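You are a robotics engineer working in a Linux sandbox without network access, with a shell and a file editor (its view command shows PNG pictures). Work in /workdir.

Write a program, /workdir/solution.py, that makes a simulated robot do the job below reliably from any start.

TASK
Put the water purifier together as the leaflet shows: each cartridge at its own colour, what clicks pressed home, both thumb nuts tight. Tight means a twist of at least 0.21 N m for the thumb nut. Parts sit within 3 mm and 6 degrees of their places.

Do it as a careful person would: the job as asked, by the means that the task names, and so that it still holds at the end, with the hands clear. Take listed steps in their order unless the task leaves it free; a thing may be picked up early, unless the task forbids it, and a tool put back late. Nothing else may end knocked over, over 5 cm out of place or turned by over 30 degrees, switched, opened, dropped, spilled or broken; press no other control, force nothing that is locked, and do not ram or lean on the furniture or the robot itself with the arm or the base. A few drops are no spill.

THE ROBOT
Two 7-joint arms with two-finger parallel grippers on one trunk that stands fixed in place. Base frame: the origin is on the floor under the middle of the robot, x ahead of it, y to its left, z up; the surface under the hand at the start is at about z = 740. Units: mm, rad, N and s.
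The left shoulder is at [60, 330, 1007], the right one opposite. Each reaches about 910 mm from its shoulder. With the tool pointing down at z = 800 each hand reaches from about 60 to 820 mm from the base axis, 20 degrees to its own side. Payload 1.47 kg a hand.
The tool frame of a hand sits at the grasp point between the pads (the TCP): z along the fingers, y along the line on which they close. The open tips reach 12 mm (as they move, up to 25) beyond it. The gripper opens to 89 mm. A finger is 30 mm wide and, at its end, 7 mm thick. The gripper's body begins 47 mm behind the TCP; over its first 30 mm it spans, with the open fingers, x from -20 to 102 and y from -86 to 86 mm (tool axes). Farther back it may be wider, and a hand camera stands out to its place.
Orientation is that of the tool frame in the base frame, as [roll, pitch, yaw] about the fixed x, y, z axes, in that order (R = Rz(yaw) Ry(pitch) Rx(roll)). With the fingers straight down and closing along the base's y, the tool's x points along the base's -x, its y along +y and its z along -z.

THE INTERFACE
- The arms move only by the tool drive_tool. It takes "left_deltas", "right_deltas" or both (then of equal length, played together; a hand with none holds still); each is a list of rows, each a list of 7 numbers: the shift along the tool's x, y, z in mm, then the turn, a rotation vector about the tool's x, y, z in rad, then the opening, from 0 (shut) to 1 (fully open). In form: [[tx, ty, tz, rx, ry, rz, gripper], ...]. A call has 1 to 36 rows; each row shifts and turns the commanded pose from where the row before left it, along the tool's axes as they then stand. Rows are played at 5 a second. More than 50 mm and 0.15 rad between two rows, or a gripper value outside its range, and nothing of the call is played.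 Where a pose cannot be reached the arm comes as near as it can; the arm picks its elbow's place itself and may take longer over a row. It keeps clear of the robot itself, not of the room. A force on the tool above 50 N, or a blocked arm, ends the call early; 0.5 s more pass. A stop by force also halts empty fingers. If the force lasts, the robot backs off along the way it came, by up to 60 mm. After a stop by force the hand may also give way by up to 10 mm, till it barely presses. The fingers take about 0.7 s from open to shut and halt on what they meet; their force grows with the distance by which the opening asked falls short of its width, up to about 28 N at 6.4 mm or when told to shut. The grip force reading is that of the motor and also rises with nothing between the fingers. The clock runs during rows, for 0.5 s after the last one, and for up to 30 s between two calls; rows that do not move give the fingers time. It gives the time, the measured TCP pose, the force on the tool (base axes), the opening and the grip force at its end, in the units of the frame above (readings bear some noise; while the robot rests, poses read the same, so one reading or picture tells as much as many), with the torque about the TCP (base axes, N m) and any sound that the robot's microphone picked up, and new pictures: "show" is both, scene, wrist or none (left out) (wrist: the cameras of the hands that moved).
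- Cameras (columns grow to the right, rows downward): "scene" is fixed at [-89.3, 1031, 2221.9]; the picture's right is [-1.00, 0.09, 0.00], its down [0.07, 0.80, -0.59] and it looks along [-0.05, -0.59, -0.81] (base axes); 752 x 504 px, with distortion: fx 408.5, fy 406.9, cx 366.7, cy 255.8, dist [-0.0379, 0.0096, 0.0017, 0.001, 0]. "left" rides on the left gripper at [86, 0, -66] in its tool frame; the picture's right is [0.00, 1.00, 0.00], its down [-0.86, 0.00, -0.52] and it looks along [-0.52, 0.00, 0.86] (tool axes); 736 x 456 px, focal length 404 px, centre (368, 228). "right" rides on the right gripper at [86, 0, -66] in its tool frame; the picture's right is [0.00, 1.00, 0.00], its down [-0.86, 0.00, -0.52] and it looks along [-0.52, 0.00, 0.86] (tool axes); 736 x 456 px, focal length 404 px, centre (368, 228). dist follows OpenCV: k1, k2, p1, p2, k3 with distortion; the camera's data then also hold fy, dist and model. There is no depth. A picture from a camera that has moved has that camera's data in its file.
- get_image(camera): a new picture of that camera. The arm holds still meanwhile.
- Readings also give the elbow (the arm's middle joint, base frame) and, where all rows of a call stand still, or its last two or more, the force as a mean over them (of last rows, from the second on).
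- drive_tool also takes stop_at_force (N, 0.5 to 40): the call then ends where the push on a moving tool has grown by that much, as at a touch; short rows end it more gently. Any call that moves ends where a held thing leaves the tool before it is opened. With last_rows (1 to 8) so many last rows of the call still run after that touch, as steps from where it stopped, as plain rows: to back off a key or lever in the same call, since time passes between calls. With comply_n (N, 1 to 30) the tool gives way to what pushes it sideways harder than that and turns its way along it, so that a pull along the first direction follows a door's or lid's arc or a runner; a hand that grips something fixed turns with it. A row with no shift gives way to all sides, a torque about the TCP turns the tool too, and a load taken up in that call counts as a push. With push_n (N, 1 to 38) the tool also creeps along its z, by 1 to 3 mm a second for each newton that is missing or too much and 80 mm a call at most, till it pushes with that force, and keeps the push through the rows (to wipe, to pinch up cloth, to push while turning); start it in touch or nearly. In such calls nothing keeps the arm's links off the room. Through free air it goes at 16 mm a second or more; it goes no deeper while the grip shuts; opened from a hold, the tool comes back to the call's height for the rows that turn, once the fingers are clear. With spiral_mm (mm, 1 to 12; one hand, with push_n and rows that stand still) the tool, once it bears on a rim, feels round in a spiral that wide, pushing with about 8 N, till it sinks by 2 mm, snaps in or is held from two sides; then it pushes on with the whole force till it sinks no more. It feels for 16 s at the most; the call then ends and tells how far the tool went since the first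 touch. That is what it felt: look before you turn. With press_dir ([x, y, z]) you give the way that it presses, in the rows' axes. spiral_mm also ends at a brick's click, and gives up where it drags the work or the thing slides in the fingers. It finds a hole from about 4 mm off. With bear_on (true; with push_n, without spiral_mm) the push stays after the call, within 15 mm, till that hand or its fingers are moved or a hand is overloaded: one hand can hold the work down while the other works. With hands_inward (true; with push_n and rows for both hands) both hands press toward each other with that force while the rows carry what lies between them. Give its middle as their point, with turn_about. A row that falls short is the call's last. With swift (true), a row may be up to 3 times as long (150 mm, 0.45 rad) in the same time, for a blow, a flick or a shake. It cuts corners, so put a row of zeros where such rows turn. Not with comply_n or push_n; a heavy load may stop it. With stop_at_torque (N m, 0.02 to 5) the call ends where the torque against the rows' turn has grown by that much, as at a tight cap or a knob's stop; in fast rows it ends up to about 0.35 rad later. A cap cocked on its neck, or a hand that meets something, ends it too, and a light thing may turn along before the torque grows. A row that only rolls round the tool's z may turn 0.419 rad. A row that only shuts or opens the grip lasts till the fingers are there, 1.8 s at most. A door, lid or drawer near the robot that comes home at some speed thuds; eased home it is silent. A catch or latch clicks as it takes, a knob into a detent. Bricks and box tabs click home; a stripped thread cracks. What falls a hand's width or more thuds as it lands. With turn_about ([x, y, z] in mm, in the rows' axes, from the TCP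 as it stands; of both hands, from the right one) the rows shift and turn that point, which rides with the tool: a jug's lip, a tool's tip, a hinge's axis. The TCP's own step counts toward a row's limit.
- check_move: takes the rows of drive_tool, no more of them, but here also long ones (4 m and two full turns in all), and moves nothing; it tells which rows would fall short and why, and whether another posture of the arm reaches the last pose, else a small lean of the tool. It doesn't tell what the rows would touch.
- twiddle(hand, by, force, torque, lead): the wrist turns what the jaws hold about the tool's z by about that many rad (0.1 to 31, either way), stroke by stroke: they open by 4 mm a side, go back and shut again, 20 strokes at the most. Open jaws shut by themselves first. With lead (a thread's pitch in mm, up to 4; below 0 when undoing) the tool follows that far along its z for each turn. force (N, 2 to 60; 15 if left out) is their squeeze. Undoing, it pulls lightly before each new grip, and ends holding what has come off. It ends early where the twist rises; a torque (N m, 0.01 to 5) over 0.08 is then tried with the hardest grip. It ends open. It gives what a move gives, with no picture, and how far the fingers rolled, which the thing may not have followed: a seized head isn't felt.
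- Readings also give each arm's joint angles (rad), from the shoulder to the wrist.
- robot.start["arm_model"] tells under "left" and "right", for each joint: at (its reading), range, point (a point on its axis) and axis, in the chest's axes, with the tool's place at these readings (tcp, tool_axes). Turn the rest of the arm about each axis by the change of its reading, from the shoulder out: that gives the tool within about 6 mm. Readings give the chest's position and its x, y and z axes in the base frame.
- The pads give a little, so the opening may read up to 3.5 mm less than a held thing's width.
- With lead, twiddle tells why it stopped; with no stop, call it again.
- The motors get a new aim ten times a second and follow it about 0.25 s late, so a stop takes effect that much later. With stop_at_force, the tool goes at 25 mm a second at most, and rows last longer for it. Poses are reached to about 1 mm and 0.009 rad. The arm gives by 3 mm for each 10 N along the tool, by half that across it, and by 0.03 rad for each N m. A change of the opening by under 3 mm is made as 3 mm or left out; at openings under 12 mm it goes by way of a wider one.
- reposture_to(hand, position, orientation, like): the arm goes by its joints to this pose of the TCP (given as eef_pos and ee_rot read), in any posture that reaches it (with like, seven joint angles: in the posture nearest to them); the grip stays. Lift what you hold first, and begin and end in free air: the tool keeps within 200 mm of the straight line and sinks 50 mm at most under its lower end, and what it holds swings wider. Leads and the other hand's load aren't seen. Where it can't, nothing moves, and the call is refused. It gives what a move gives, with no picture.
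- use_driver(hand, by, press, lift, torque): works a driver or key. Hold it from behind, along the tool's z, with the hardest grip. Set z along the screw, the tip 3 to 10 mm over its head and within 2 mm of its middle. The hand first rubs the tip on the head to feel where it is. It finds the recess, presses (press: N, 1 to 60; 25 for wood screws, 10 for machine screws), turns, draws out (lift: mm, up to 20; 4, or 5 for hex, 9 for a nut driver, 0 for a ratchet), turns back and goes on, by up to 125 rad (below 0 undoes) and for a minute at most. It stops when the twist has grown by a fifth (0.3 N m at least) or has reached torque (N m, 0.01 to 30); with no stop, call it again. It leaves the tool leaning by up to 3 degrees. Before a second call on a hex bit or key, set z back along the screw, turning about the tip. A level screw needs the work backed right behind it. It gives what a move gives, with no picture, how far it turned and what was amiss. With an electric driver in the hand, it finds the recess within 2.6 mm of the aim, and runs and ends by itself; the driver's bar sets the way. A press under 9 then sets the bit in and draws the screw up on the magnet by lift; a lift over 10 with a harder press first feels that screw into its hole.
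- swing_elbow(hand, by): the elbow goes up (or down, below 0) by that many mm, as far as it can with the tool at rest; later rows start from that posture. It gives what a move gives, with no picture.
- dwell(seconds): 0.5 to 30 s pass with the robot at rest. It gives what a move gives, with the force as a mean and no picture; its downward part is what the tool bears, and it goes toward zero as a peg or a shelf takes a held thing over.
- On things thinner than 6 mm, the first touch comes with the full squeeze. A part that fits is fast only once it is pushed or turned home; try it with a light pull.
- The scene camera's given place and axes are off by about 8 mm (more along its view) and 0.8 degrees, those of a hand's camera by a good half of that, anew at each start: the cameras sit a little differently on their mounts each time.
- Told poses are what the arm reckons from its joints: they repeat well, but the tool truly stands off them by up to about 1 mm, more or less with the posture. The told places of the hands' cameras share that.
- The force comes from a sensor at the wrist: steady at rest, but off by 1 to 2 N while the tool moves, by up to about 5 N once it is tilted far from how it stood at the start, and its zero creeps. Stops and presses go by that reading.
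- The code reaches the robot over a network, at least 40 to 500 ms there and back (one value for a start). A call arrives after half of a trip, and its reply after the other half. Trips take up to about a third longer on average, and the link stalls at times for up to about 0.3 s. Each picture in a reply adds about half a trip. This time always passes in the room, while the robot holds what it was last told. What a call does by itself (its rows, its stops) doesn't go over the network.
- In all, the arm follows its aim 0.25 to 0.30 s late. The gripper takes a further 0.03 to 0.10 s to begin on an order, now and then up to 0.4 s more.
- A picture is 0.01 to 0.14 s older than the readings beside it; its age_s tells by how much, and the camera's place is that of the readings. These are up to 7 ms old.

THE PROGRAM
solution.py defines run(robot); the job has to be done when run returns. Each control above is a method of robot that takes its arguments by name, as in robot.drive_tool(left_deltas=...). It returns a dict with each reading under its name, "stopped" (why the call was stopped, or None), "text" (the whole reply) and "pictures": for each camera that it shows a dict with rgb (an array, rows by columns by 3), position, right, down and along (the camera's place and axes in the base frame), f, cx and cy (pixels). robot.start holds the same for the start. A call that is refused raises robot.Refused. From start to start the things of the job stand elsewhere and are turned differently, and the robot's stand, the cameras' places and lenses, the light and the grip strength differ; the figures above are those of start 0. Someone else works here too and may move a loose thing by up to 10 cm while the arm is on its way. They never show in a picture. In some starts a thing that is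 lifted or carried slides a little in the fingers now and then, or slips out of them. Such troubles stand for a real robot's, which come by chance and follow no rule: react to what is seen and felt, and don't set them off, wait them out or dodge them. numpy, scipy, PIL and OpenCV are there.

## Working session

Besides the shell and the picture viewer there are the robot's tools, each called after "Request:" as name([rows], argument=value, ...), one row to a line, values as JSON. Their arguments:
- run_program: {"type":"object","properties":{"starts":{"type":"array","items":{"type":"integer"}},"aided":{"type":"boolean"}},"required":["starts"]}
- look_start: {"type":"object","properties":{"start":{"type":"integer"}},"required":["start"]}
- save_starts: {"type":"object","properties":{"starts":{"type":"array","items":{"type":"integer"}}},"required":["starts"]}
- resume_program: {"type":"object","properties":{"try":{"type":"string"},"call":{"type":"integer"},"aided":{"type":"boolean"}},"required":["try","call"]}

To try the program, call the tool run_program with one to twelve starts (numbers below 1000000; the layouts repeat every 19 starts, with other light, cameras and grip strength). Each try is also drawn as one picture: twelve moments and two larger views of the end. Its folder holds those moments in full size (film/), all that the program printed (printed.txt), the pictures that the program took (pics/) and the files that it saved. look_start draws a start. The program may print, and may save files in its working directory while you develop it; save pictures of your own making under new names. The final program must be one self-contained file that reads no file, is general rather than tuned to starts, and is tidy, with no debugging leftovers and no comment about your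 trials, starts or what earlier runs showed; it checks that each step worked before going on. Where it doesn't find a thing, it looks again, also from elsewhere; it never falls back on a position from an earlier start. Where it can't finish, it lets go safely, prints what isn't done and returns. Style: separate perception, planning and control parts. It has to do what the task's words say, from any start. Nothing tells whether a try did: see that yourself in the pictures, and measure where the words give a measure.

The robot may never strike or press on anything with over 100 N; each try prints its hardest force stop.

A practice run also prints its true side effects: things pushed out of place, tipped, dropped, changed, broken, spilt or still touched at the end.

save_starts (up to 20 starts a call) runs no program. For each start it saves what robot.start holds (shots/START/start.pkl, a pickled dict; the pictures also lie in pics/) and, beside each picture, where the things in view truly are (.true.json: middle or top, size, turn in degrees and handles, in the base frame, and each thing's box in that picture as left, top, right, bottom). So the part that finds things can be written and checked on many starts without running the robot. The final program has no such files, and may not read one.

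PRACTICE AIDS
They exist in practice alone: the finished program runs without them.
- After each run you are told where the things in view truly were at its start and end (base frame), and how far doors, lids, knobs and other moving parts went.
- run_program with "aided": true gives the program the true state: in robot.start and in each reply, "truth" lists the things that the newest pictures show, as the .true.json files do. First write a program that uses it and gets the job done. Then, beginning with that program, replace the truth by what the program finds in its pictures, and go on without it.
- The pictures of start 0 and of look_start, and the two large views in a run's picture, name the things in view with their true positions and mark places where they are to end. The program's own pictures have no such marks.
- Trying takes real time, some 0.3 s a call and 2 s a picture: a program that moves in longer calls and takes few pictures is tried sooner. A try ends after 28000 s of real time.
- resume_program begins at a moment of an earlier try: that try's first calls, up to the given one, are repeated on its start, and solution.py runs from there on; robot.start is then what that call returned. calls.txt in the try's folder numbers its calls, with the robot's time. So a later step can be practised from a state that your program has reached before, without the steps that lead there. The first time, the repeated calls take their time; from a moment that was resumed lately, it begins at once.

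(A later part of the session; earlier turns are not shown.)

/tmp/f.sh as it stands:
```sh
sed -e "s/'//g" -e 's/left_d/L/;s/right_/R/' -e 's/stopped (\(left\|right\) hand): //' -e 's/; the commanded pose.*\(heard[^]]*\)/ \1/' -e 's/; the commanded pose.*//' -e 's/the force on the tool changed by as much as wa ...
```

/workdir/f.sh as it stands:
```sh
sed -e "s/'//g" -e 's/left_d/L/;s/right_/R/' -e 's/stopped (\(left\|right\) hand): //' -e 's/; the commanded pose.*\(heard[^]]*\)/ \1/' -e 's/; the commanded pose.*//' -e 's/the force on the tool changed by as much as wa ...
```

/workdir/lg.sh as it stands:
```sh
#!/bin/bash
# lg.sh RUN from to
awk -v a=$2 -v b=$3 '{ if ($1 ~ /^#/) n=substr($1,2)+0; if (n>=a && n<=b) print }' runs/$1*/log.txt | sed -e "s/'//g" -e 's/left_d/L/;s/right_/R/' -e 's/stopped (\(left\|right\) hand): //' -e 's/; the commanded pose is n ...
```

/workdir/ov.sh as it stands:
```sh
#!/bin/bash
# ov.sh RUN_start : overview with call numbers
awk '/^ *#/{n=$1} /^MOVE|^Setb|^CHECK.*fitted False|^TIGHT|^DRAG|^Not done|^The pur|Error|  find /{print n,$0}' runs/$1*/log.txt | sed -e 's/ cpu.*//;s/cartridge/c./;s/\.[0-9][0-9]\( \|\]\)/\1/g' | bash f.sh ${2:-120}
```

Request:
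resume_program(try="031_start52", call=256)

```text
start 52: the program ran to its end; ended at 1071 s after 261 calls; force stops 0; side effects: none; picture: runs/032_start52/film.png
truly, at the start (base frame, mm): clamp bar middle [805.0, 15.0, 764.0], turned -90.0 degrees; drip grid middle [511.0, -182.0, 756.0], turned -47.0 degrees; sediment cartridge middle [735.0, 402.0, 772.0], turned 62.0 degrees; carbon cartridge middle [618.0, 307.0, 772.0], turned 30.0 degrees; membrane cartridge middle [627.0, 399.0, 772.0], turned -84.0 degrees; mineral cartridge middle [755.0, 232.0, 772.0], turned -1.0 degrees; link piece middle [746.0, -270.0, 759.0], turned 149.0 degrees; link piece middle [844.0, -282.0, 759.0], turned 111.0 degrees; thumb nut middle [484.0, 275.0, 747.0], turned 157.0 degrees; thumb nut middle [558.0, 403.0, 756.0], turned 166.0 degrees; spout middle [655.0, -300.0, 800.0], turned -90.0 degrees; flow knob middle [768.0, -388.0, 760.0], turned 68.0 degrees; purifier base middle [659.0, 15.0, 823.0], turned -90.0 degrees; brown purifier board middle [705.0, 15.0, 751.0], turned -90.0 degrees
truly, at the end (base frame, mm): clamp bar middle [695.0, 14.0, 874.0], turned -90.0 degrees; drip grid middle [615.0, -31.0, 771.0], turned 90.0 degrees; sediment cartridge middle [765.0, 106.0, 772.0], turned 173.0 degrees; carbon cartridge middle [695.0, 45.0, 811.0], turned 25.0 degrees; membrane cartridge middle [695.0, -15.0, 812.0], turned -97.0 degrees; mineral cartridge middle [695.0, -75.0, 812.0], turned 97.0 degrees; link piece middle [695.0, -45.0, 861.0], turned -90.0 degrees; link piece middle [695.0, 75.0, 861.0], turned -90.0 degrees; thumb nut middle [695.0, 155.0, 885.0], turned -38.0 degrees; thumb nut middle [695.0, -125.0, 885.0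], turned 46.0 degrees; spout middle [615.0, -73.0, 814.0], turned -90.0 degrees; flow knob middle [615.0, 105.0, 778.0], turned 102.0 degrees
truly, parts that move: rice bin lever slides from 0 (shut) to 40 (open) mm: -0 at the start, -0 to -0 on the way, -0 at the end; hall end sliding door slides from 660 (shut) to 0 (open) mm: 0 at the start, 0 to 0 on the way, 0 at the end
Setback: the left hand met something on its way
Setback: the left hand fell short by 13 mm
The purifier is put together. cpu 30
```

```bash
cd /workdir && ./ov.sh 032_start52 130; ./lg.sh 032_start52 256 312 400 | grep -v route | bash f.sh 150; ls runs/032_start52/film
```

```text
 MOVE link left goal cost 0+0+0.4 lean 10 10 from [380 -40.5 750] to [695 73 851]
#274 MOVE bar left goal cost 6.7+3.6+1.8 lean 33 33 from [804 13 764] to [695 13 872.4 ]
#278 find bar False 
#284 find bar True [806.7 14 766] up [0. 0. 1.] agree 0.95
#284 MOVE bar left goal cost 3+3.3+1.2 lean 36 33 from [806.7 14 766] to [695 13 872.4 ]
#304 MOVE thumb nut left goal cost 0+0+0.3 lean 0 0 from [483 274 747] to [696 152 878. ]
#365 TIGHT True
#365 MOVE thumb nut left goal cost 0+0.4+2 lean 32 32 from [557 401.4 756] to [ 693 -125 878]
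#368 Setback: the left hand met something on its way
#376 MOVE thumb nut left goal cost 0+0.4+2 lean 32 32 from [557 401.4 756] to [ 694 -126 877]
#379 Setback: the left hand fell short by 13 mm
#381 MOVE thumb nut left goal cost 0+0.4+2 lean 32 32 from [557 401.4 756] to [ 694 -126 877]
#448 TIGHT True
#448 MOVE knob right goal cost 0+0+0.5 lean 10 10 from [ 767 -389 760.2 ] to [614.5 103 767]
#467 MOVE grid right goal cost 0+0+0.8 lean 7 0 from [ 511 -183 756] to [614 -31 761]
#486 MOVE spout right goal cost 0+0+0 lean 3 0 from [ 654 -301 801] to [ 615 -105.9 761.5 ]
#517 The purifier is put together.
 #257 t550.7 drive {L: 1x[0,0,0,0,0,0,0.47]} -> [279.8,450.1,1079.6] F [-0.8,0.8,0.5] Tz 0 w 41.6
 #258 t553.2 repos {positi: [280,-450,1080],like: [-0.5,-0.78,0,2.36,0,1.56,-0.5]} -> [279.4,-450.6,1080.1] F [0.6,0.2,0.6] Tz 0.01 w 35.6 q [-0.49,-0
 #259 t556.5 repos {positi: [373.04,-43.54,819.58],like: [0.91,0.26,0.01,2.2,-0.27,0.66,-1.62]} -> [373.6,-42.8,819.5] F [-0.9,1.2,0.2] Tz -0.04 w 41.
 #260 t558.2 drive {L: 1x[0,0,0,0,0,0,0.47],show: wrist} -> [373.2,-43.7,819.5] F [-1.1,1,0.2] Tz -0.04 w 41.6
 track link agree 0.99 due 699 shift [0.79 1.41 0.11] turn [-0.53 0.17 0.43] at [380.98 -39.09 750.2 ]
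 #261 t559.2 drive {L: 1x[-1.67,1.45,5.13,0.01,0.01,-0.01,0.47]} -> [374.8,-40.8,814.9] F [-0.7,1.1,0.4] Tz -0.04 w 41.6
 #262 t562.3 drive {L: 12x[0,0,3.75,0,0,0,0.47],stop_a: 6} -> [382,-38.5,769.7] F [-0.8,1.5,0.7] Tz -0.03 w 41.6
 #263 t563.6 drive {L: 1x[0,0,0,0,0,0,0]} -> [382.1,-38.7,770.1] F [-0.7,1.4,0.6] Tz -0.04 w 24
 #264 t565.3 drive {L: 5x[-0.81,-0.03,-4.93,0,0,0,0],stop_a: 7} -> [381.5,-39.4,795.5] F [-0.5,1.3,0.2] Tz -0.04 w 24
 #265 t566.1 drive {L: 1x[0,0,0,0,0,0,0],show: wrist} -> [381.5,-39.2,795.2] F [-0.5,1.2,0.3] Tz -0.04 w 24
 track link agree 0.92 due 803 shift [-1.21 0.78 0.55] turn [ 0.33 -0.55 0.56] at [381.42 -38.44 775.06]
 #266 t571.1 repos {positi: [657.55,88.82,936.67],like: [0.34,0.58,-0.01,1.34,0.17,1.16,1.85]} -> [657.6,88.8,936.2] F [-0.6,0.9,0.5] Tz 0 w 24 q [0.3
 #267 t574 drive {L: 3x[-3.37,12.27,10.76,0,0,0,0],stop_a: 10} -> [694.5,74,905.4] F [-1,1.7,0] Tz 0.03 w 24
 #268 t574.9 drive {L: 1x[0,0,0,0,0,0,0],show: wrist} -> [694.2,73.6,906.5] F [-0.8,1.2,0.3] Tz 0.01 w 24
 track link agree 0.88 due 831 shift [ 0.28 0.07 -0.02] turn [-0.61 0.04 -0.17] at [695.08 73.98 886.29]
 track base agree 0.97 due 1827 shift [ 0.17 -0.74 0.4 ] turn [-0.18 0.08 -0.02] at [659.11 12.92 824.19]
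 #269 t576.2 drive {L: 2x[0.41,0.2,4.9,0.01,-0,0,0]} -> [694.9,72.4,897.2] F [-0.8,0.7,0.6] Tz 0.02 w 24
 #270 t578.5 drive {L: 9x[0.34,0.01,1.97,0,0,0,0],stop_a: 5,comply: 3} -> [694.8,72.4,883.1] F [-0.9,1.1,1.1] Tz 0.03 w 24 q ["stopped in row 9: FORCE
 #271 t582.4 drive {L: 24x[0.32,0.01,1.9,0,0,0,0],stop_a: 30,comply: 3} -> [695.2,72.6,881.8] F [-3.7,2,2] Tz 0.02 w 24 q [heard: snap,"stopped in row
 #272 t583.5 drive {L: 1x[0,0,0,0,0,0,0.38]} -> [696,72.6,881.5] F [-1.1,1.2,0.5] Tz 0.02 w 34
 #273 t584.9 drive {L: 4x[-0,0,-12.5,0,0,0,0.38]} -> [695.2,81,930.7] F [-1.2,0.5,-0.1] Tz 0.02 w 34
 #274 t585.8 drive {L: 1x[0,0,0,0,0,0,0.38],show: wrist} -> [695.1,80.7,930.7] F [-1.3,0.7,0.2] Tz 0.03 w 34
 track base agree 0.98 due 2062 shift [-0.17 -0.03 0.06] turn [ 0. 0.02 -0.04] at [658.95 12.89 824.25]
 track link agree 0.96 due 707 shift [-0.11 0.19 0.76] turn [ 0.34 -0.2 -0.26] at [695.52 73.17 862.39]
CHECK link clicked True fitted True
MOVE bar left goal cost 6.7+3.6+1.8 lean 33 33 from [804.71 13.64 764.14] to [695.52 13.03 872.4 ]
 #275 t588.3 drive {L: 1x[-0.58,0.41,-24.99,-0,-0,0,0.38]} -> [695.6,84.2,955.3] F [-0.7,1.1,0.8] Tz 0.01 w 34
 #276 t589.6 repos {positi: [789.36,98.2,904.34],like: [0.17,1.01,-0,0.84,0.59,1.1,1.47]} -> [788.8,98.3,904.4] F [-0.8,1.6,0.5] Tz 0.04 w 34 q [0.17,
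 #277 t593.3 drive {L: 4x[6.52,-2.22,17.93,0,0,0,0.38],stop_a: 10} -> [793.7,81.9,830.2] F [-1,0.9,0.7] Tz 0.08 w 34
 #278 t594.2 drive {L: 1x[0,0,0,0,0,0,0.38],show: wrist} -> [793.8,82.5,829.5] F [-1,1.2,0.8] Tz 0.07 w 34
 track bar agree 0.99 due 765 shift [ 3.41 -1.31 1.22] turn [-0.5 -0.67 -1.29] at [808.12 12.33 765.36]
 find bar False cpu 7.3
 #279 t603.2 drive {L: 3x[-8.61,2.76,-23.92,0,0,-0,0.38]} -> [789.3,98.9,904.8] F [-1,1,1.1] Tz 0.05 w 34
 #280 t606 repos {positi: [770.61,33.33,959],like: [0.38,0.72,0.01,1.25,0.12,0.64,-0.22]} -> [770.2,33.6,959.2] F [-0.8,1.3,0.4] Tz -0.06 w 34 q [0.37
 #281 t607.2 drive {L: 1x[0,0,0,0,0,0,1]} -> [770.1,32.9,958.6] F [-0.9,1,0.6] Tz -0.04 w 88.4
 #282 t608.1 drive {L: 1x[0,0,0,0,0,0,1],show: wrist} -> [770.1,32.9,958.6] F [-0.8,1.2,0.6] Tz -0.06 w 88.4
 #283 t610.1 repos {positi: [705.99,49.57,933.53],like: [0.58,0.5,-0.19,1.95,-0.05,-0.19,0.16]} -> [706.3,49.6,933.8] F [-1.1,1.5,0.4] Tz -0.13 w 88.4
 #284 t611 drive {L: 1x[0,0,0,0,0,0,1],show: wrist} -> [706.4,49.6,933.6] F [-1.1,1.4,0.4] Tz -0.11 w 88.4
 find bar True [806.7 14.66 766.35] up [0. 0. 1.] agree 0.95 cpu 0.4
MOVE bar left goal cost 3+3.3+1.2 lean 36 33 from [806.7 14.66 766.35] to [695.52 13.03 872.4 ]
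 #285 t614 drive {L: 1x[0,0,0,0,0,0,0.38]} -> [706.4,49.6,933.5] F [-0.9,1.4,0.3] Tz -0.11 w 34.4
 #286 t615.4 drive {L: 3x[12.86,0.06,-20.3,0,-0,0,0.38]} -> [684,57.3,1001.4] F [-0.5,1.2,1.1] Tz -0.11 w 34.4
 #287 t617.8 repos {positi: [782.31,59.84,906.65],like: [0.24,0.9,0.02,1.06,0.63,0.87,1.38]} -> [782.1,59.8,906.8] F [-1.5,0.9,0.6] Tz 0.08 w 34.4 q [
 #288 t621.5 drive {L: 4x[6.37,-3.64,17.62,0,0,0,0.38],stop_a: 10} -> [789.6,43.4,832.4] F [-1.5,1.2,0.9] Tz 0.08 w 34.4
 #289 t622.4 drive {L: 1x[0,0,0,0,0,0,0.38],show: wrist} -> [789.6,43.8,832.5] F [-1.3,1.2,0.9] Tz 0.07 w 34.4
 track bar agree 0.98 due 742 shift [ 1.17 -0.3 -0.61] turn [-0.29 0.95 -0.29] at [807.87 14.36 765.75]
 #290 t624.1 drive {L: 1x[0.72,2.09,5.9,0.02,-0.01,-0.01,0.38]} -> [792.8,41.6,828.8] F [-1.4,1.1,0.9] Tz 0.07 w 34.4
 #291 t628 drive {L: 12x[0,0,3.75,0,0,0,0.38],stop_a: 6} -> [803.5,17.5,791.4] F [-1.4,1.3,0.7] Tz 0.08 w 34.4
 #292 t629 drive {L: 1x[0,0,0,0,0,0,0]} -> [803.4,17.4,791.1] F [-1.5,1.3,0.8] Tz 0.06 w 26.4
 #293 t630.9 drive {L: 5x[-2.58,1.38,-4.05,0,0,0,0],stop_a: 7} -> [803.3,17.3,816.3] F [-1,1.2,-0.2] Tz 0.03 w 26.4
 #294 t631.7 drive {L: 1x[0,0,0,0,0,0,0],show: wrist} -> [803.3,17.3,816.1] F [-0.9,1.3,-0.4] Tz 0.01 w 26.4
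 track bar agree 0.94 due 827 shift [0.74 3.19 2.16] turn [ 0.54 -0.29 -0.42] at [811.63 13.26 790.01]
 #295 t633.3 drive {L: 2x[-12.72,7.2,-20.59,0,0,0,0]} -> [803.9,18,866.4] F [-0.7,1.1,-0.1] Tz 0.03 w 26.4
 #296 t634.9 repos {positi: [690.23,16.3,991.28],like: [0.34,0.58,-0.01,1.32,0.59,0.98,1.59]} -> [689.7,16.2,991.7] F [-1.3,1.1,-0.4] Tz 0.06 w 26.4 q
 #297 t637.8 drive {L: 3x[8.71,-2.64,13.96,0,0,0,0],stop_a: 10} -> [690.5,16.2,940.6] F [-1,1,-0.4] Tz 0.07 w 26.4
 #298 t638.7 drive {L: 1x[0,0,0,0,0,0,0],show: wrist} -> [690.7,16.3,941.1] F [-1,0.9,-0.2] Tz 0.06 w 26.4
 track bar agree 0.95 due 849 shift [-0.99 -0.07 0.59] turn [ 0.75 0.12 -0.44] at [695.85 11.93 913.62]
 track base agree 0.99 due 1460 shift [ 0.63 -0.72 0.17] turn [-0.01 -0.01 0.01] at [659.58 12.17 824.42]
 #299 t639.9 drive {L: 2x[2.82,-0.69,4.04,-0.01,-0,0,0]} -> [691,17.2,931.3] F [-0.9,1.2,-0.6] Tz 0.05 w 26.4
 #300 t643.8 drive {L: 16x[1.03,-0.34,1.64,0,0,0,0],stop_a: 5,comply: 3} -> [691.4,16.8,903.1] F [-2.2,1.6,3.5] Tz 0.03 w 26.4
 #301 t645.1 drive {L: 8x[0.92,-0.3,1.47,0,0,0,0],stop_a: 6,comply: 3} -> [691.5,16.8,903.1] F [-0.7,0.7,1.4] Tz 0.06 w 26.4 q ["stopped in row 4: FOR
 #302 t646.2 drive {L: 1x[0,0,0,0,0,0,0.41]} -> [691.5,16.8,903] F [-0.9,1.1,0.7] Tz 0.05 w 36.8
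 #303 t647.8 drive {L: 4x[0,0,-12.5,0,0,0,0.41]} -> [684.1,43.5,944.6] F [-0.1,0.5,1] Tz 0.01 w 36.8
 #304 t648.7 drive {L: 1x[0,0,0,0,0,0,0.41],show: wrist} -> [684.2,43.2,944.5] F [-0.3,0.8,0.6] Tz 0.02 w 36.8
 track base agree 0.97 due 1578 shift [0.19 0.13 0.52] turn [ 0.04 0.01 -0.13] at [659.77 12.29 824.93]
 track bar agree 0.99 due 680 shift [ 0.57 -0.14 -0.71] turn [-0.3 0.64 0.02] at [696.91 12.22 875.37]
CHECK bar clicked False fitted True
MOVE thumb nut left goal cost 0+0+0.3 lean 0 0 from [483.31 274.18 747.86] to [696.93 152.36 878. ]
 #305 t652.2 drive {L: 2x[3.88,-17.55,-8.85,0,-0,-0,0.41]} -> [647.4,59.5,949.2] F [-1.1,1,0.9] Tz 0.06 w 36.8
 #306 t656.4 repos {positi: [483.31,274.18,818.09],like: [0.13,0.11,-0,2.39,0,0.64,-1.58]} -> [483.3,274.3,817.8] F [-0.5,1.2,0.8] Tz -0.01 w 36.8 q [
 #307 t657.4 drive {L: 1x[0,0,0,0,0,0,0.53]} -> [483.4,274.2,817.8] F [-0.6,1.2,0.8] Tz -0.01 w 46.8
 #308 t658.3 drive {L: 1x[0,0,0,0,0,0,0.53],show: wrist} -> [483.4,274.2,817.8] F [-0.6,1.2,0.7] Tz -0.01 w 46.8
 track thumb nut agree 0.97 due 421 shift [-0.39 1.41 0.11] turn [0.29 0. 0.1 ] at [482.92 275.59 747.97]
 #309 t661.7 drive {L: 13x[-0.08,0.04,3.84,-0,-0,-0,0.53],stop_a: 6} -> [483.6,275.6,768.4] F [-0.4,1.4,0.7] Tz 0 w 46.8
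 #310 t663.4 drive {L: 1x[0,0,0,0,0,0,0]} -> [483.7,275.6,768.4] F [-0.6,1.1,0.7] Tz 0 w 28.8
 #311 t665 drive {L: 5x[-0.02,0,-5,0,0,0,0],stop_a: 7} -> [483.2,275.9,793.5] F [-0.5,1.1,0.4] Tz -0.01 w 28.8
 #312 t665.9 drive {L: 1x[0,0,0,0,0,0,0],show: wrist} -> [483.6,275.9,793.9] F [-0.1,1,0.5] Tz -0.02 w 28.8
 track thumb nut agree 0.92 due 459 shift [-0.34 0.65 -0.29] turn [-0.17 0.13 -0.56] at [482.67 276.3 773.64]
00_0s.png
01_39s.png
02_91s.png
03_134s.png
04_191s.png
05_268s.png
06_337s.png
07_469s.png
08_648s.png
09_806s.png
10_944s.png
11_1071s.png
```

```bash
cd /workdir && ls && wc -l src/*.py && cat src/f_control.py
```

```text
__pycache__
ba0.py
ba1.npy
ba1.py
ba2.py
bak
build.sh
c6.pkl
c6.py
cal.pkl
data
devlib.py
devtail.py
dv.py
e1.py
e2.py
ed.py
f.sh
fb.py
fs.py
kin.py
lg.sh
mk.sh
mont.py
o1.txt
o2.txt
ov.sh
p1.py
pics
pr.sh
prof
rect.py
runs
sc
shots
show.py
sol.py
solution.py
src
st.py
start0
survey_script.py
sv.py
t1.py
t10.py
t11.py
t12.py
t13.py
t14.py
t15.py
t16.py
t17.py
t18.py
t19.py
t2.py
t20.py
t21.py
t22.py
t23.py
t24.py
t25.py
t26.py
t27.py
t28.py
t29.py
t3.py
t30.py
t31.py
t32.py
t33.py
t34.py
t35.py
t36.py
t4.py
t5.py
t6.py
t7.py
t8.py
t9.py
tab.py
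tk.py
tri.py
v
   210 src/a_geometry.py
   184 src/b_kit.py
   245 src/c_sight.py
   498 src/d_scene.py
   490 src/e_plan.py
   659 src/f_control.py
  2286 total


# ======================================================================================
# Control
# ======================================================================================

class Mishap(Exception):
    """A step did not go as planned. The job can go on from a fresh look."""


class Obstacle(Mishap):
    """A hand has met something where nothing should be."""


class Refusal(Mishap):
    """The robot did not take a call; nothing has moved."""


class Rig:
    """The robot, its newest readings, and whether the last thing heard was a part clicking home."""

    def __init__(self, robot):
        self.robot, self.reply, self.clicked = robot, robot.start, False

    def call(self, name, **arguments):
        try:
            self.reply = getattr(self.robot, name)(**arguments)
        except self.robot.Refused as refusal:
            raise Refusal(f"the robot refused a move: {refusal}") from refusal
        sounds = " ".join(line for line in self.reply["text"].splitlines() if line.startswith("heard"))
        for sound in re.findall("snap|click|pop", sounds):
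            self.clicked = sound != "pop"
        stop = self.reply["stopped"] or ""
        if any(word in stop for word in ("left the tool", "limit", "blocked")):
            raise Mishap(stop)
        return bool(stop)


class Hand:
    """One arm with its gripper and camera."""

    def __init__(self, rig, side, arm, eye):
        self.rig, self.side, self.arm, self.eye = rig, side, arm, eye
        self.outward = 1 if side == "left" else -1
        self.asked, self.aim, self.parked = FULL_OPENING, None, False
        self.part, self.part_in_tool, self.part_width = None, None, None

    def reading(self, name):
        return np.array(self.rig.reply[f"{self.side}_{name}"], float)

    @property
    def pose(self):
        return frame(self.reading("eef_pos"), Rotation.from_euler("xyz", self.reading("ee_rot")).as_matrix())

    @property
    def commanded(self):
        """The pose from which the next row starts. It is steadier than the measured one."""
        return self.pose if self.aim is None else self.aim

    @property
    def joints(self):
        return self.reading("joint angles")

    @property
    def width(self):
        return float(self.reading("gripper_width"))

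    def play(self, steps, **options):
        """Plays steps (shift and turn in the tool's axes). Tells whether a stop ended them."""
        rows = [[*map(float, step), self.asked / FULL_OPENING] for step in steps]
        aim, self.aim, self.parked = self.commanded, None, False
        stopped = any(self.rig.call("drive_tool", **{self.side + "_deltas": rows[k:k + 36]}, **options)
                      for k in range(0, len(rows), 36))
        if not stopped and "push_n" not in options and "out of reach" not in self.rig.reply["text"]:
            self.aim = functools.reduce(np.matmul, frame(steps[:, :3], turn(steps[:, 3:])), aim)
        return stopped

    def follow(self, poses, **options):
        poses = np.concatenate([self.commanded[None], poses])
        steps = inverse(poses[:-1]) @ poses[1:]
        return self.play(np.c_[steps[:, :3, 3], turn_vector(steps[:, :3, :3])], **options)

    def glide(self, target, step=30.0, **options):
        """Goes straight to a pose. Tells whether a stop ended the move."""
        return self.follow(between(self.commanded, target, step, 0.12), **options)

    def swing(self, target, posture):
        """Goes by the joints to a pose in free air, or else by rows along the same way."""
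        self.aim, self.parked = None, False
        try:
            self.rig.call("reposture_to", hand=self.side, position=target[:3, 3].tolist(), like=posture.tolist(),
                          orientation=Rotation.from_matrix(target[:3, :3]).as_euler("xyz").tolist())
            self.aim = target
        except Refusal:
            way = [self.pose, *self.arm.chain(np.linspace(self.joints, posture, 12)[1:-1])[0], target]
            self.follow(np.concatenate([between(a, b, 30, 0.12) for a, b in zip(way, way[1:])]))
        self.expect(target)

    def expect(self, target):
        distance, angle = gap(self.pose, target)
        if distance > 6 or angle > 0.08:
            self.aim = None
            raise Mishap(f"the {self.side} hand fell short by {distance:.0f} mm")

    def open(self, width):
        if abs(width - self.asked) > 2:
            self.asked = min(width, FULL_OPENING)
            self.play(np.zeros((1, 6)))

    def shut(self):
        self.asked = 0.0
        self.play(np.zeros((1, 6)))

    def holds(self, width):
        return -5 < self.width - width < 4

    def look(self):
        parked = self.parked
        self.play(np.zeros((1, 6)), show="wrist")
        self.parked = parked
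        view = View(self.rig.reply["pictures"][self.side], self.eye, self.pose, self.width)
        if self.aim is None or gap(self.aim, view.tool)[0] > 1.5:
            self.aim = view.tool
        return view

    def feel_in(self, width):
        """Feels round in a spiral for the opening on whose rim the held part bears."""
        self.play(np.zeros((3, 6)), push_n=10, spiral_mm=width, press_dir=(-self.pose[2, :3]).tolist())
        self.ease()

    def ease(self):
        """Takes back as much of the command as makes the tool press down."""
        if gap(self.commanded, self.pose)[0] > 3:
            self.glide(self.pose, 8)
        for _ in range(8):
            force = self.reading("contact_force")[2]
            if force < 7:
                return
            self.glide(shifted(self.commanded, 0.4 * force * EZ))
            self.aim = None

    def body(self):
        """Balls round the hand and what it holds."""
        width = float(round(self.width))
        if self.part is None:
            return hand_balls(width, width)
        return np.vstack([hand_balls(width, width), balls(1, place(self.part_in_tool, self.part.kind.skin))])


# Where each camera looks at first: offset from the base (ahead, outward), yaw, tilt, distance.
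FIRST_LOOKS = ((630, 60), (630, 220), (480, 100), (700, 150))
BASE_LOOKS = ((-36, 0, -80, -15, 300), (-36, 30, 90, 35, 300))
TABLE_LOOKS = ((40, 290, 0, -5, 360), (-180, 250, 0, 5, 360), (-20, 330, -70, 25, 330))
PARKING = (280, 450, 1080)
NUT_WIDTH, NUT_OPENING, PITCH, TIGHT, WRIST_RANGE = 29.0, 42.0, 1.25, 0.32, 2.7
HARD_PRESS, RISKY, MOST_MISHAPS, MOST_MOVES = 34.0, 30.0, 25, 110


class Job:
    """Puts the kit together, step by step."""

    def __init__(self, robot):
        self.rig, self.scene = Rig(robot), Scene()
        self.planner = Planner(self.scene, robot.start)
        self.hands = {side: Hand(self.rig, side, self.planner.arms[side], self.scene.eyes[side])
                      for side in SIDES}
        self.steps = []

    # ---- Getting about

    def park(self, hand):
        if not hand.parked:
            target = frame(np.multiply(PARKING, (1, hand.outward, 1)), turn(np.pi * EX))
            self.go(hand, target, hand.arm.posture(target[None])[0][0])
            hand.parked = True

    def travel(self, hand, target, posture):
        """Takes a hand through free air to a pose, with the other one out of the way."""
        for other in self.hands.values():
            if other is not hand:
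                self.park(other)
        self.go(hand, target, posture)

    def go(self, hand, target, posture):
        if self.scene.board is None:
            hand.swing(target, posture)
            return
        room = Room(self.scene, hand.part)
        way = self.planner.route(hand.side, hand.joints, target, posture, hand.body(), room, hand.part is not None)
        if way is None:
            raise Mishap(f"no free way for the {hand.side} hand")
        if gap(hand.pose, way[0][0])[0] > 8:
            hand.glide(way[0][0])
        for corner in way[1:]:
            hand.swing(*corner)
        if max(np.divide(gap(hand.pose, target), (2, 0.02))) > 1 and hand.glide(target, 20, stop_at_force=10):
            raise Obstacle(f"the {hand.side} hand met something on its way")
        hand.expect(target)

    def look_from(self, hand, tool, posture):
        """A list with the view from a pose; it is empty if the hand does not get there."""
        try:
            hand.open(FULL_OPENING if self.is_free(hand) else hand.asked)
            self.travel(hand, tool, posture)
        except Mishap:
            self.recover()
            return []
        hand.open(FULL_OPENING)
        return [hand.look()]

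    def looks_round(self, point):
        """Yields the growing list of views of a point from several sides."""
        views = []
        for yaws, tilt in (((180, 150, 210), 0), ((90, 110, 130), 25), ((270, 250, 230), 25), ((180, 160, 200), -20)):
            tools = np.array([viewpoint(point, rad(yaw), rad(tilt), 300) for yaw in yaws])
            found = self.planner.best_posture(tools, FULL_OPENING)
            if found is not None:
                views = views + self.look_from(self.hands[found[0]], *found[1:])
                yield views

    def is_free(self, hand):
        return self.scene.board is None or Room(self.scene).free(carried(hand.pose[None], hand.body()), 40)[0] > 30

    # ---- Finding things

    def survey_view(self, hand, point, yaw, tilt, distance):
        tool = viewpoint(point, np.pi + hand.outward * rad(yaw), rad(tilt), distance)
        postures, reached = hand.arm.posture(tool[None])
        return self.look_from(hand, tool, postures[0]) if reached[0] else []

    def survey_side(self, hand, looks):
        views = []
        for ahead, outward, *direction in looks:
            offset = (ahead, hand.outward * outward, 0)
            views += self.survey_view(hand, self.scene.base.pose[:3, 3] + offset, *direction)
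        return views

    def survey(self):
        """Finds the base, calibrates the cameras on it, and finds the parts and the furniture."""
        scene, views = self.scene, []
        for (x, y), hand in itertools.product(FIRST_LOOKS, self.hands.values()):
            views = self.survey_view(hand, np.array([x, hand.outward * y, TABLE_TOP + BOARD_THICKNESS]), 0, 0, 390)
            if views and scene.find_base(views[0]):
                break
        else:
            raise Mishap("the base is not to be seen")
        other, = set(self.hands.values()) - {hand}
        views += self.survey_side(hand, BASE_LOOKS + TABLE_LOOKS)
        views += self.survey_side(other, ((-15, 60, 0, 0, 390), *BASE_LOOKS, *TABLE_LOOKS))
        if not scene.calibrate(views):
            raise Mishap("the views of the base do not agree")
        scene.find_board(views)
        scene.map_furniture(views)
        scene.find_missing(views)
        self.steps = leaflet(scene.socket_paints)

    def search(self, part, slots):
        """Looks for a part near where it was last seen, then all over the table."""
        scene, views = self.scene, []
        hints = [scene.base.pose @ shifted(slot.home, slot.thread * EZ) for slot in slots]
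        if part.last_pose is not None:
            near = np.array([*place(part.last_pose, part.kind.shape.centre)[:2], TABLE_TOP + 20])
            for views in self.looks_round(near):
                if len(views) > 1 and scene.find(part, views, near, 220, CLEAR, hints):
                    break
            if part.pose is not None or scene.find(part, views, near, 300, SURE, hints):
                scene.audit(views, part)
                return
        for hand in self.hands.values():
            views = self.survey_side(hand, TABLE_LOOKS + BASE_LOOKS)
            if scene.find(part, views, hints=hints):
                scene.audit(views, part)
                return
        for x, y in itertools.product((380, 560, 780), (150, -150, 420, -420)):
            views = max(itertools.islice(self.looks_round(np.array([x, y, TABLE_TOP])), 2), key=len, default=[])
            if scene.find(part, views):
                return
        raise Mishap(f"the {part.kind.name} is not to be seen")

    def search_base(self):
        for views in self.looks_round(place(self.scene.base.pose, BASE.middle)):
            if len(views) > 1 and self.scene.refind_base(views):
                self.scene.base_doubtful = False
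                self.scene.audit(views)
                return
        raise Mishap("the base is not to be seen")

    # ---- Handling

    def approach(self, move, opening):
        """Brings a hand in front of a part. Gives the tool's pose at the part as it is seen
        from there, or None if the part no longer lies as it did."""
        scene, hand, part = self.scene, self.hands[move.side], move.part
        start = backed(move.pick.tool, LOOK_BACK)
        if opening < hand.asked:
            hand.open(opening)
        self.travel(hand, start, hand.arm.solve(move.pick.joints[None], start)[0][0])
        hand.open(opening)
        view, tool_in_part = hand.look(), inverse(part.pose) @ move.pick.tool
        scene.audit([view], part)
        if BASE.shape.distance(place(inverse(scene.base.pose), part.centre[None]))[0] < 40:
            scene.track_base(view)
        if not scene.confirm(part, view):
            return None
        tool = part.pose @ tool_in_part
        if gap(backed(tool, LOOK_BACK), hand.pose)[0] > 2:
            hand.glide(backed(tool, LOOK_BACK - 5))
        return tool

    def grasp(self, move):
        """Closes a hand on a part. Tells whether it did; it doesn't if the part has been moved."""
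        hand, part = self.hands[move.side], move.part
        tool = self.approach(move, self.planner.opening(move))
        if tool is None:
            return False
        part.misses += 1
        if hand.glide(tool, 4, stop_at_force=6) and gap(hand.pose, tool)[0] > 3:
            raise Mishap(f"a finger met something on its way to the {part.kind.name}")
        hand.shut()
        if not hand.holds(move.grip.width):
            part.lose()
            raise Mishap(f"the fingers did not close on the {part.kind.name}")
        centred = inverse(hand.pose) @ tool
        hand.part, hand.part_width = part, move.grip.width
        hand.part_in_tool = frame(centred[:3, 3] * (1, 0, 1)) @ inverse(move.grip.settled)
        part.pose, part.misses, self.rig.clicked = hand.pose @ hand.part_in_tool, 0, False
        return True

    def drag(self, move):
        """Draws a part that can't be gripped as it lies into the open, under a fingertip."""
        hand, part = self.hands[move.side], move.part
        tool = self.approach(move, 0.0)
        if tool is None:
            return
        part.misses, shift = 0, (move.drop.tool - move.pick.tool)[:3, 3]
        hand.glide(backed(tool, 10), 10, stop_at_force=5)
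        if hand.glide(shifted(tool, -8 * EZ), 2, stop_at_force=3):
            hand.glide(shifted(hand.pose, -3 * EZ))
            hand.glide(shifted(hand.commanded, shift), 4, stop_at_force=9)
        part.pose = shifted(part.pose, (hand.pose - tool)[:3, 3] * (1, 1, 0))
        hand.glide(backed(hand.pose, LOOK_BACK), 15)
        part.lose()

    def look_in_hand(self, hand):
        """Finds how the part sits in the hand now, and gives the view."""
        view = hand.look()
        hand.part.pose = view.tool @ hand.part_in_tool
        if not hand.holds(hand.part_width) or not self.scene.track_held(hand.part, view):
            raise Mishap(f"the {hand.part.kind.name} is not in the hand as it should be")
        hand.part_in_tool = inverse(view.tool) @ hand.part.pose
        return view

    def carry(self, hand, pose, rise, posture):
        """Brings the part in a hand to `rise` mm over a pose."""
        target = shifted(pose @ inverse(hand.part_in_tool), rise * EZ)
        postures, reached = hand.arm.solve(posture[None], target, 12)
        if not reached[0]:
            raise Mishap(f"the {hand.part.kind.name} can't be brought there as it is held")
        self.travel(hand, target, postures[0])

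    def release(self, hand):
        """Lets go and draws back. Gives a view of the part."""
        part = hand.part
        part.pose = hand.pose @ hand.part_in_tool
        hand.ease()
        hand.open(hand.width + 10)
        hand.part = None
        hand.glide(backed(hand.commanded, LOOK_BACK), 15)
        return hand.look()

    def set_down(self, hand, drop):
        part = hand.part
        self.carry(hand, drop.pose, LIFT, drop.joints)
        self.scene.audit([self.look_in_hand(hand)], part)
        tool = drop.pose @ inverse(hand.part_in_tool)
        hand.glide(shifted(tool, (SOCKET_DEPTH + 4) * EZ), 10)
        resting = self.scene.sinking(part.kind, drop.pose) > -2
        hand.glide(shifted(tool, -3 * resting * EZ), 2, stop_at_force=4)
        if part.kind is SPOUT and hand.pose[2, 3] - tool[2, 3] > 8:
            hand.feel_in(5)
        self.scene.confirm(part, self.release(hand))

    def aim(self, hand, slot):
        """Brings the held part just over its slot by sight. Gives the tool's pose at home."""
        for _ in range(3):
            view = self.look_in_hand(hand)
            if not self.scene.track_base(view):
                self.scene.base_doubtful = True
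                raise Mishap("the base is not where it was")
            home = self.scene.home_for(hand.part, slot) @ inverse(hand.part_in_tool)
            height = hand.pose[2, 3] - home[2, 3]
            amiss = moved(hand.part.kind, hand.part.pose, shifted(home, height * EZ) @ hand.part_in_tool)
            if amiss > 2:
                hand.glide(shifted(home, (slot.lead + 10) * EZ), 10)
            else:
                break
        hand.glide(shifted(home, (slot.lead + 4) * EZ), 5)
        return home

    def press(self, hand, home, force):
        """Pushes straight down until the force is reached."""
        depth = hand.pose[2, 3] - home[2, 3] + 1.3 * force + 6
        hand.glide(shifted(hand.commanded, -depth * EZ), max(2, depth / 35), stop_at_force=force, comply_n=3)
        hand.ease()

    def insert(self, hand, slot):
        """Puts the held part into its slot and presses it home."""
        def on_rim():
            return hand.pose[2, 3] - home[2, 3] > min(slot.lead - 4, 15)

        for attempt in range(4):
            home = self.aim(hand, slot)
            hand.glide(shifted(home, -3 * EZ), 2, stop_at_force=5, comply_n=3)
            if on_rim() and (attempt or not slot.guides):
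                hand.feel_in(3 + attempt)
            if slot.guides or not on_rim():
                self.press(hand, home, slot.force)
                if slot.clicks and not self.rig.clicked:
                    self.press(hand, home, HARD_PRESS)
                if self.rig.clicked or hand.pose[2, 3] - home[2, 3] < slot.thread + 3:
                    return
            if hand.glide(shifted(home, (slot.lead + HOVER) * EZ), 4, stop_at_force=10):
                self.press(hand, home, slot.force)
                return
        raise Obstacle(f"the {slot.kind.name} would not go in")

    def check(self, part, slot, view, held_fast=False):
        """Books a part as fitted if the view shows it at home. One that clicks must also
        have been heard to, or have withstood a pull."""
        scene, clicked = self.scene, self.rig.clicked
        scene.track_base(view)
        home = scene.home_for(part, slot)
        part.pose = shifted(home, slot.thread * EZ)
        jolts = [np.array([0, 0, z, 0, 0, 0]) for z in (5, 10, 16)]
        guess = scene.track(part, view, (1, 1, 3, 0.03, 0.03, 0.02), jolts)
        if not scene.recognised(part.kind, guess):
            part.lose()
            return
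        part.take(guess)
        amiss = guess.strayed()
        near = norm(amiss[:3]) < slot.leeway + 1.5 * clicked and norm(amiss[3:5]) < 0.08
        if near and (clicked or held_fast or not slot.clicks):
            slot.part, part.slot = part, slot

    def shift(self, move):
        """Carries out one move of a part."""
        hand, part, slot = self.hands[move.side], move.part, move.slot
        with self.planner.trying(move.side, move.pick):
            if not self.grasp(move):
                return
            seat = self.seat_of(part)
            if hand.glide(shifted(hand.commanded, LIFT * EZ), 2 if seat else 5, stop_at_force=7):
                self.press_in_place(hand, seat)
                return
            self.look_in_hand(hand)
        with self.planner.trying(move.side, move.drop):
            if slot is None:
                self.set_down(hand, move.drop)
                return
            self.carry(hand, move.drop.pose, slot.lead + HOVER, move.drop.joints)
            self.insert(hand, slot)
        self.check(part, slot, self.release(hand))

    def seat_of(self, part):
        """The open slot in which a part sits, if it does."""
        for slot in self.open_slots():
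            offset = part.pose[:3, 3] - (self.scene.base.pose @ slot.home)[:3, 3]
            if slot.kind is part.kind and slot.part is None and norm(offset[:2]) < 7 and offset[2] < slot.lead:
                return slot
        return None

    def press_in_place(self, hand, slot):
        """Presses home a part that does not come up out of its slot."""
        part = hand.part
        if slot is None:
            raise Mishap(f"the {part.kind.name} does not come up")
        home = self.scene.home_for(part, slot) @ inverse(hand.part_in_tool)
        hand.glide(shifted(home, (hand.pose[2, 3] - home[2, 3]) * EZ), 2, stop_at_force=12)
        self.press(hand, home, HARD_PRESS if slot.clicks else slot.force)
        self.check(part, slot, self.release(hand), held_fast=True)

    # ---- The nuts

    def tighten(self, slot):
        scene, part = self.scene, slot.part
        found = self.planner.twisting(place(part.pose, 3 * EZ))
        if found is None:
            raise Mishap("no hand reaches the thumb nut")
        side, tool, posture = found
        hand = self.hands[side]
        hand.open(NUT_OPENING)
        self.travel(hand, backed(tool, TWIST_BACK), posture)
        view, offset = hand.look(), tool[:3, 3] - part.pose[:3, 3]
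        scene.track_base(view)
        guess = scene.track(part, view, (0.5, 0.5, 5, 0.02, 0.02, 0.02))
        if not scene.recognised(NUT, guess):
            part.lose()
            return
        home = scene.home_for(part, slot)
        left = np.clip(guess.pose[2, 3] - home[2, 3], 0, slot.thread + 2)
        tool = frame(home[:3, 3] + offset + left * EZ, tool[:3, :3])
        hand.glide(backed(tool, 18))
        if hand.glide(tool, 4, stop_at_force=6):
            raise Mishap("a finger met something on its way to the thumb nut")
        sense = np.sign(hand.arm.axes[6] @ hand.arm.tool[:3, 2])
        for _ in range(16):
            hand.open(NUT_OPENING)
            self.roll(hand, -WRIST_RANGE - sense * hand.joints[6])
            hand.shut()
            if not hand.holds(NUT_WIDTH):
                raise Mishap("the fingers did not close on the thumb nut")
            stroke = WRIST_RANGE - sense * hand.joints[6]
            sink = min(stroke * PITCH / (2 * np.pi), max(0, hand.pose[2, 3] - home[2, 3] - offset[2]))
            if self.roll(hand, stroke, sink, stop_at_torque=0.13) and self.snug(hand, sense):
                break
        else:
            raise Mishap("the thumb nut does not come tight")
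        hand.open(NUT_OPENING)
        hand.glide(backed(hand.pose, TWIST_BACK), 15)
        part.pose = home
        guess = scene.track(part, hand.look(), (0.5, 0.5, 5, 0.02, 0.02, 0.02))
        slot.tight = guess.pose[2, 3] - home[2, 3] < 2.5

    @staticmethod
    def roll(hand, angle, sink=0.0, **options):
        count = int(np.ceil(abs(angle) / 0.4))
        return count > 0 and hand.play(np.tile([0, 0, sink, 0, 0, angle], (count, 1)) / count, **options)

    def snug(self, hand, sense):
        """Turns on in small steps. Tells whether the twist has reached what is wanted."""
        while sense * hand.joints[6] < WRIST_RANGE + 0.15:
            twist = hand.reading("wrist_torque") @ -hand.pose[:3, 2]
            if twist >= TIGHT:
                return True
            self.roll(hand, np.clip(TIGHT - twist, 0.05, 0.2))
        return False

    # ---- The whole job

    def recover(self):
        """Frees the hands after a mishap; a part that is still held is set down."""
        for hand in self.hands.values():
            if hand.part is not None and hand.holds(hand.part_width):
                with contextlib.suppress(Mishap):
                    self.put_aside(hand)
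            with contextlib.suppress(Mishap):
                self.let_go(hand)

    def put_aside(self, hand):
        part, tool = hand.part, inverse(hand.part_in_tool)
        part.pose = hand.pose @ hand.part_in_tool
        if not hand.glide(shifted(hand.pose, LIFT * EZ), 5, stop_at_force=12):
            key = hand.side, Grip(tool, tool, hand.part_width)
            moves = self.planner.detours(part, {key: Station(part.pose, hand.pose, hand.joints, 0)})
            if moves:
                drop = min(moves, key=lambda move: move.cost).drop
                self.carry(hand, drop.pose, LIFT + 15, drop.joints)

    def let_go(self, hand):
        """Lowers what a hand still holds until it rests, opens, and draws back."""
        part = hand.part
        if part is not None:
            try:
                if hand.holds(hand.part_width):
                    hand.glide(shifted(hand.pose, (TABLE_TOP + 10 - hand.pose[2, 3]) * EZ), 3, stop_at_force=5)
            finally:
                part.pose, hand.part = hand.pose @ hand.part_in_tool, None
                part.lose()
        if not hand.parked:
            hand.ease()
            if not hand.asked:
                hand.open(hand.width + 10)
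            if not self.is_free(hand):
                hand.glide(backed(hand.pose, LOOK_BACK), 15)

    def open_slots(self):
        """The slots of the first step that is not done."""
        for step in self.steps:
            slots = [slot for slot in step if slot.part is None or (slot.thread and not slot.tight)]
            if slots:
                return slots
        return []

    def advance(self, slots):
        """Does the next thing that a step needs."""
        scene = self.scene
        if scene.base_doubtful:
            self.search_base()
        loose = [slot for slot in slots if slot.part is not None]
        if loose:
            self.tighten(loose[0])
            return
        parts = [part for part in scene.parts if part.slot is None and any(s.kind is part.kind for s in slots)]
        lost = [part for part in parts if part.pose is None]
        if lost:
            self.search(lost[0], [slot for slot in slots if slot.kind is lost[0].kind])
            return
        moves = [self.planner.plan(part, [s for s in slots if s.kind is part.kind]) for part in parts if part.misses < 3]
        move = min(filter(None, moves), key=lambda move: move.cost, default=None)
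        drags = filter(None, map(self.planner.drag, parts)) if move is None or move.cost > RISKY else iter(())
        drag = next(drags, None)
        if drag is not None:
            self.drag(drag)
        elif move is not None:
            self.shift(move)
        else:
            for part in parts:
                part.lose()
                part.misses = 0
            raise Mishap(f"no way to take the {parts[0].kind.name}")

    def review(self):
        """Looks the purifier over. Tells whether every part is still in its place."""
        for hand in self.hands.values():
            views = self.survey_side(hand, BASE_LOOKS[:1])
            if views and self.scene.track_base(views[0]):
                self.scene.audit(views)
        return not self.open_slots()

    def do(self):
        """Works until all is done or too much has gone wrong."""
        mishaps = 0
        for _ in range(MOST_MOVES):
            try:
                if not self.steps:
                    self.survey()
                elif self.open_slots():
                    self.advance(self.open_slots())
                elif self.review():
                    return
            except Mishap as mishap:
                print("Setback:", mishap)
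                mishaps += 1
                if mishaps > (MOST_MISHAPS if self.steps else 2):
                    return
                self.recover()
                self.scene.base_doubtful |= isinstance(mishap, Obstacle)

    def finish(self):
        """Gets the hands clear and tells what is left to do."""
        self.recover()
        for hand in self.hands.values():
            with contextlib.suppress(Mishap):
                self.park(hand)
        slots = [slot for step in self.steps for slot in step]
        left = [f"fit the {slot.kind.name}" for slot in slots if slot.part is None]
        left += ["tighten the thumb nut" for slot in slots if slot.thread and not slot.tight]
        if not slots:
            print("Not done: the kit was not made out, so nothing is fitted.")
        else:
            print("Not done: " + ", ".join(left) + "." if left else "The purifier is put together.")


def run(robot):
    job = Job(robot)
    try:
        job.do()
    finally:
        job.finish()
```

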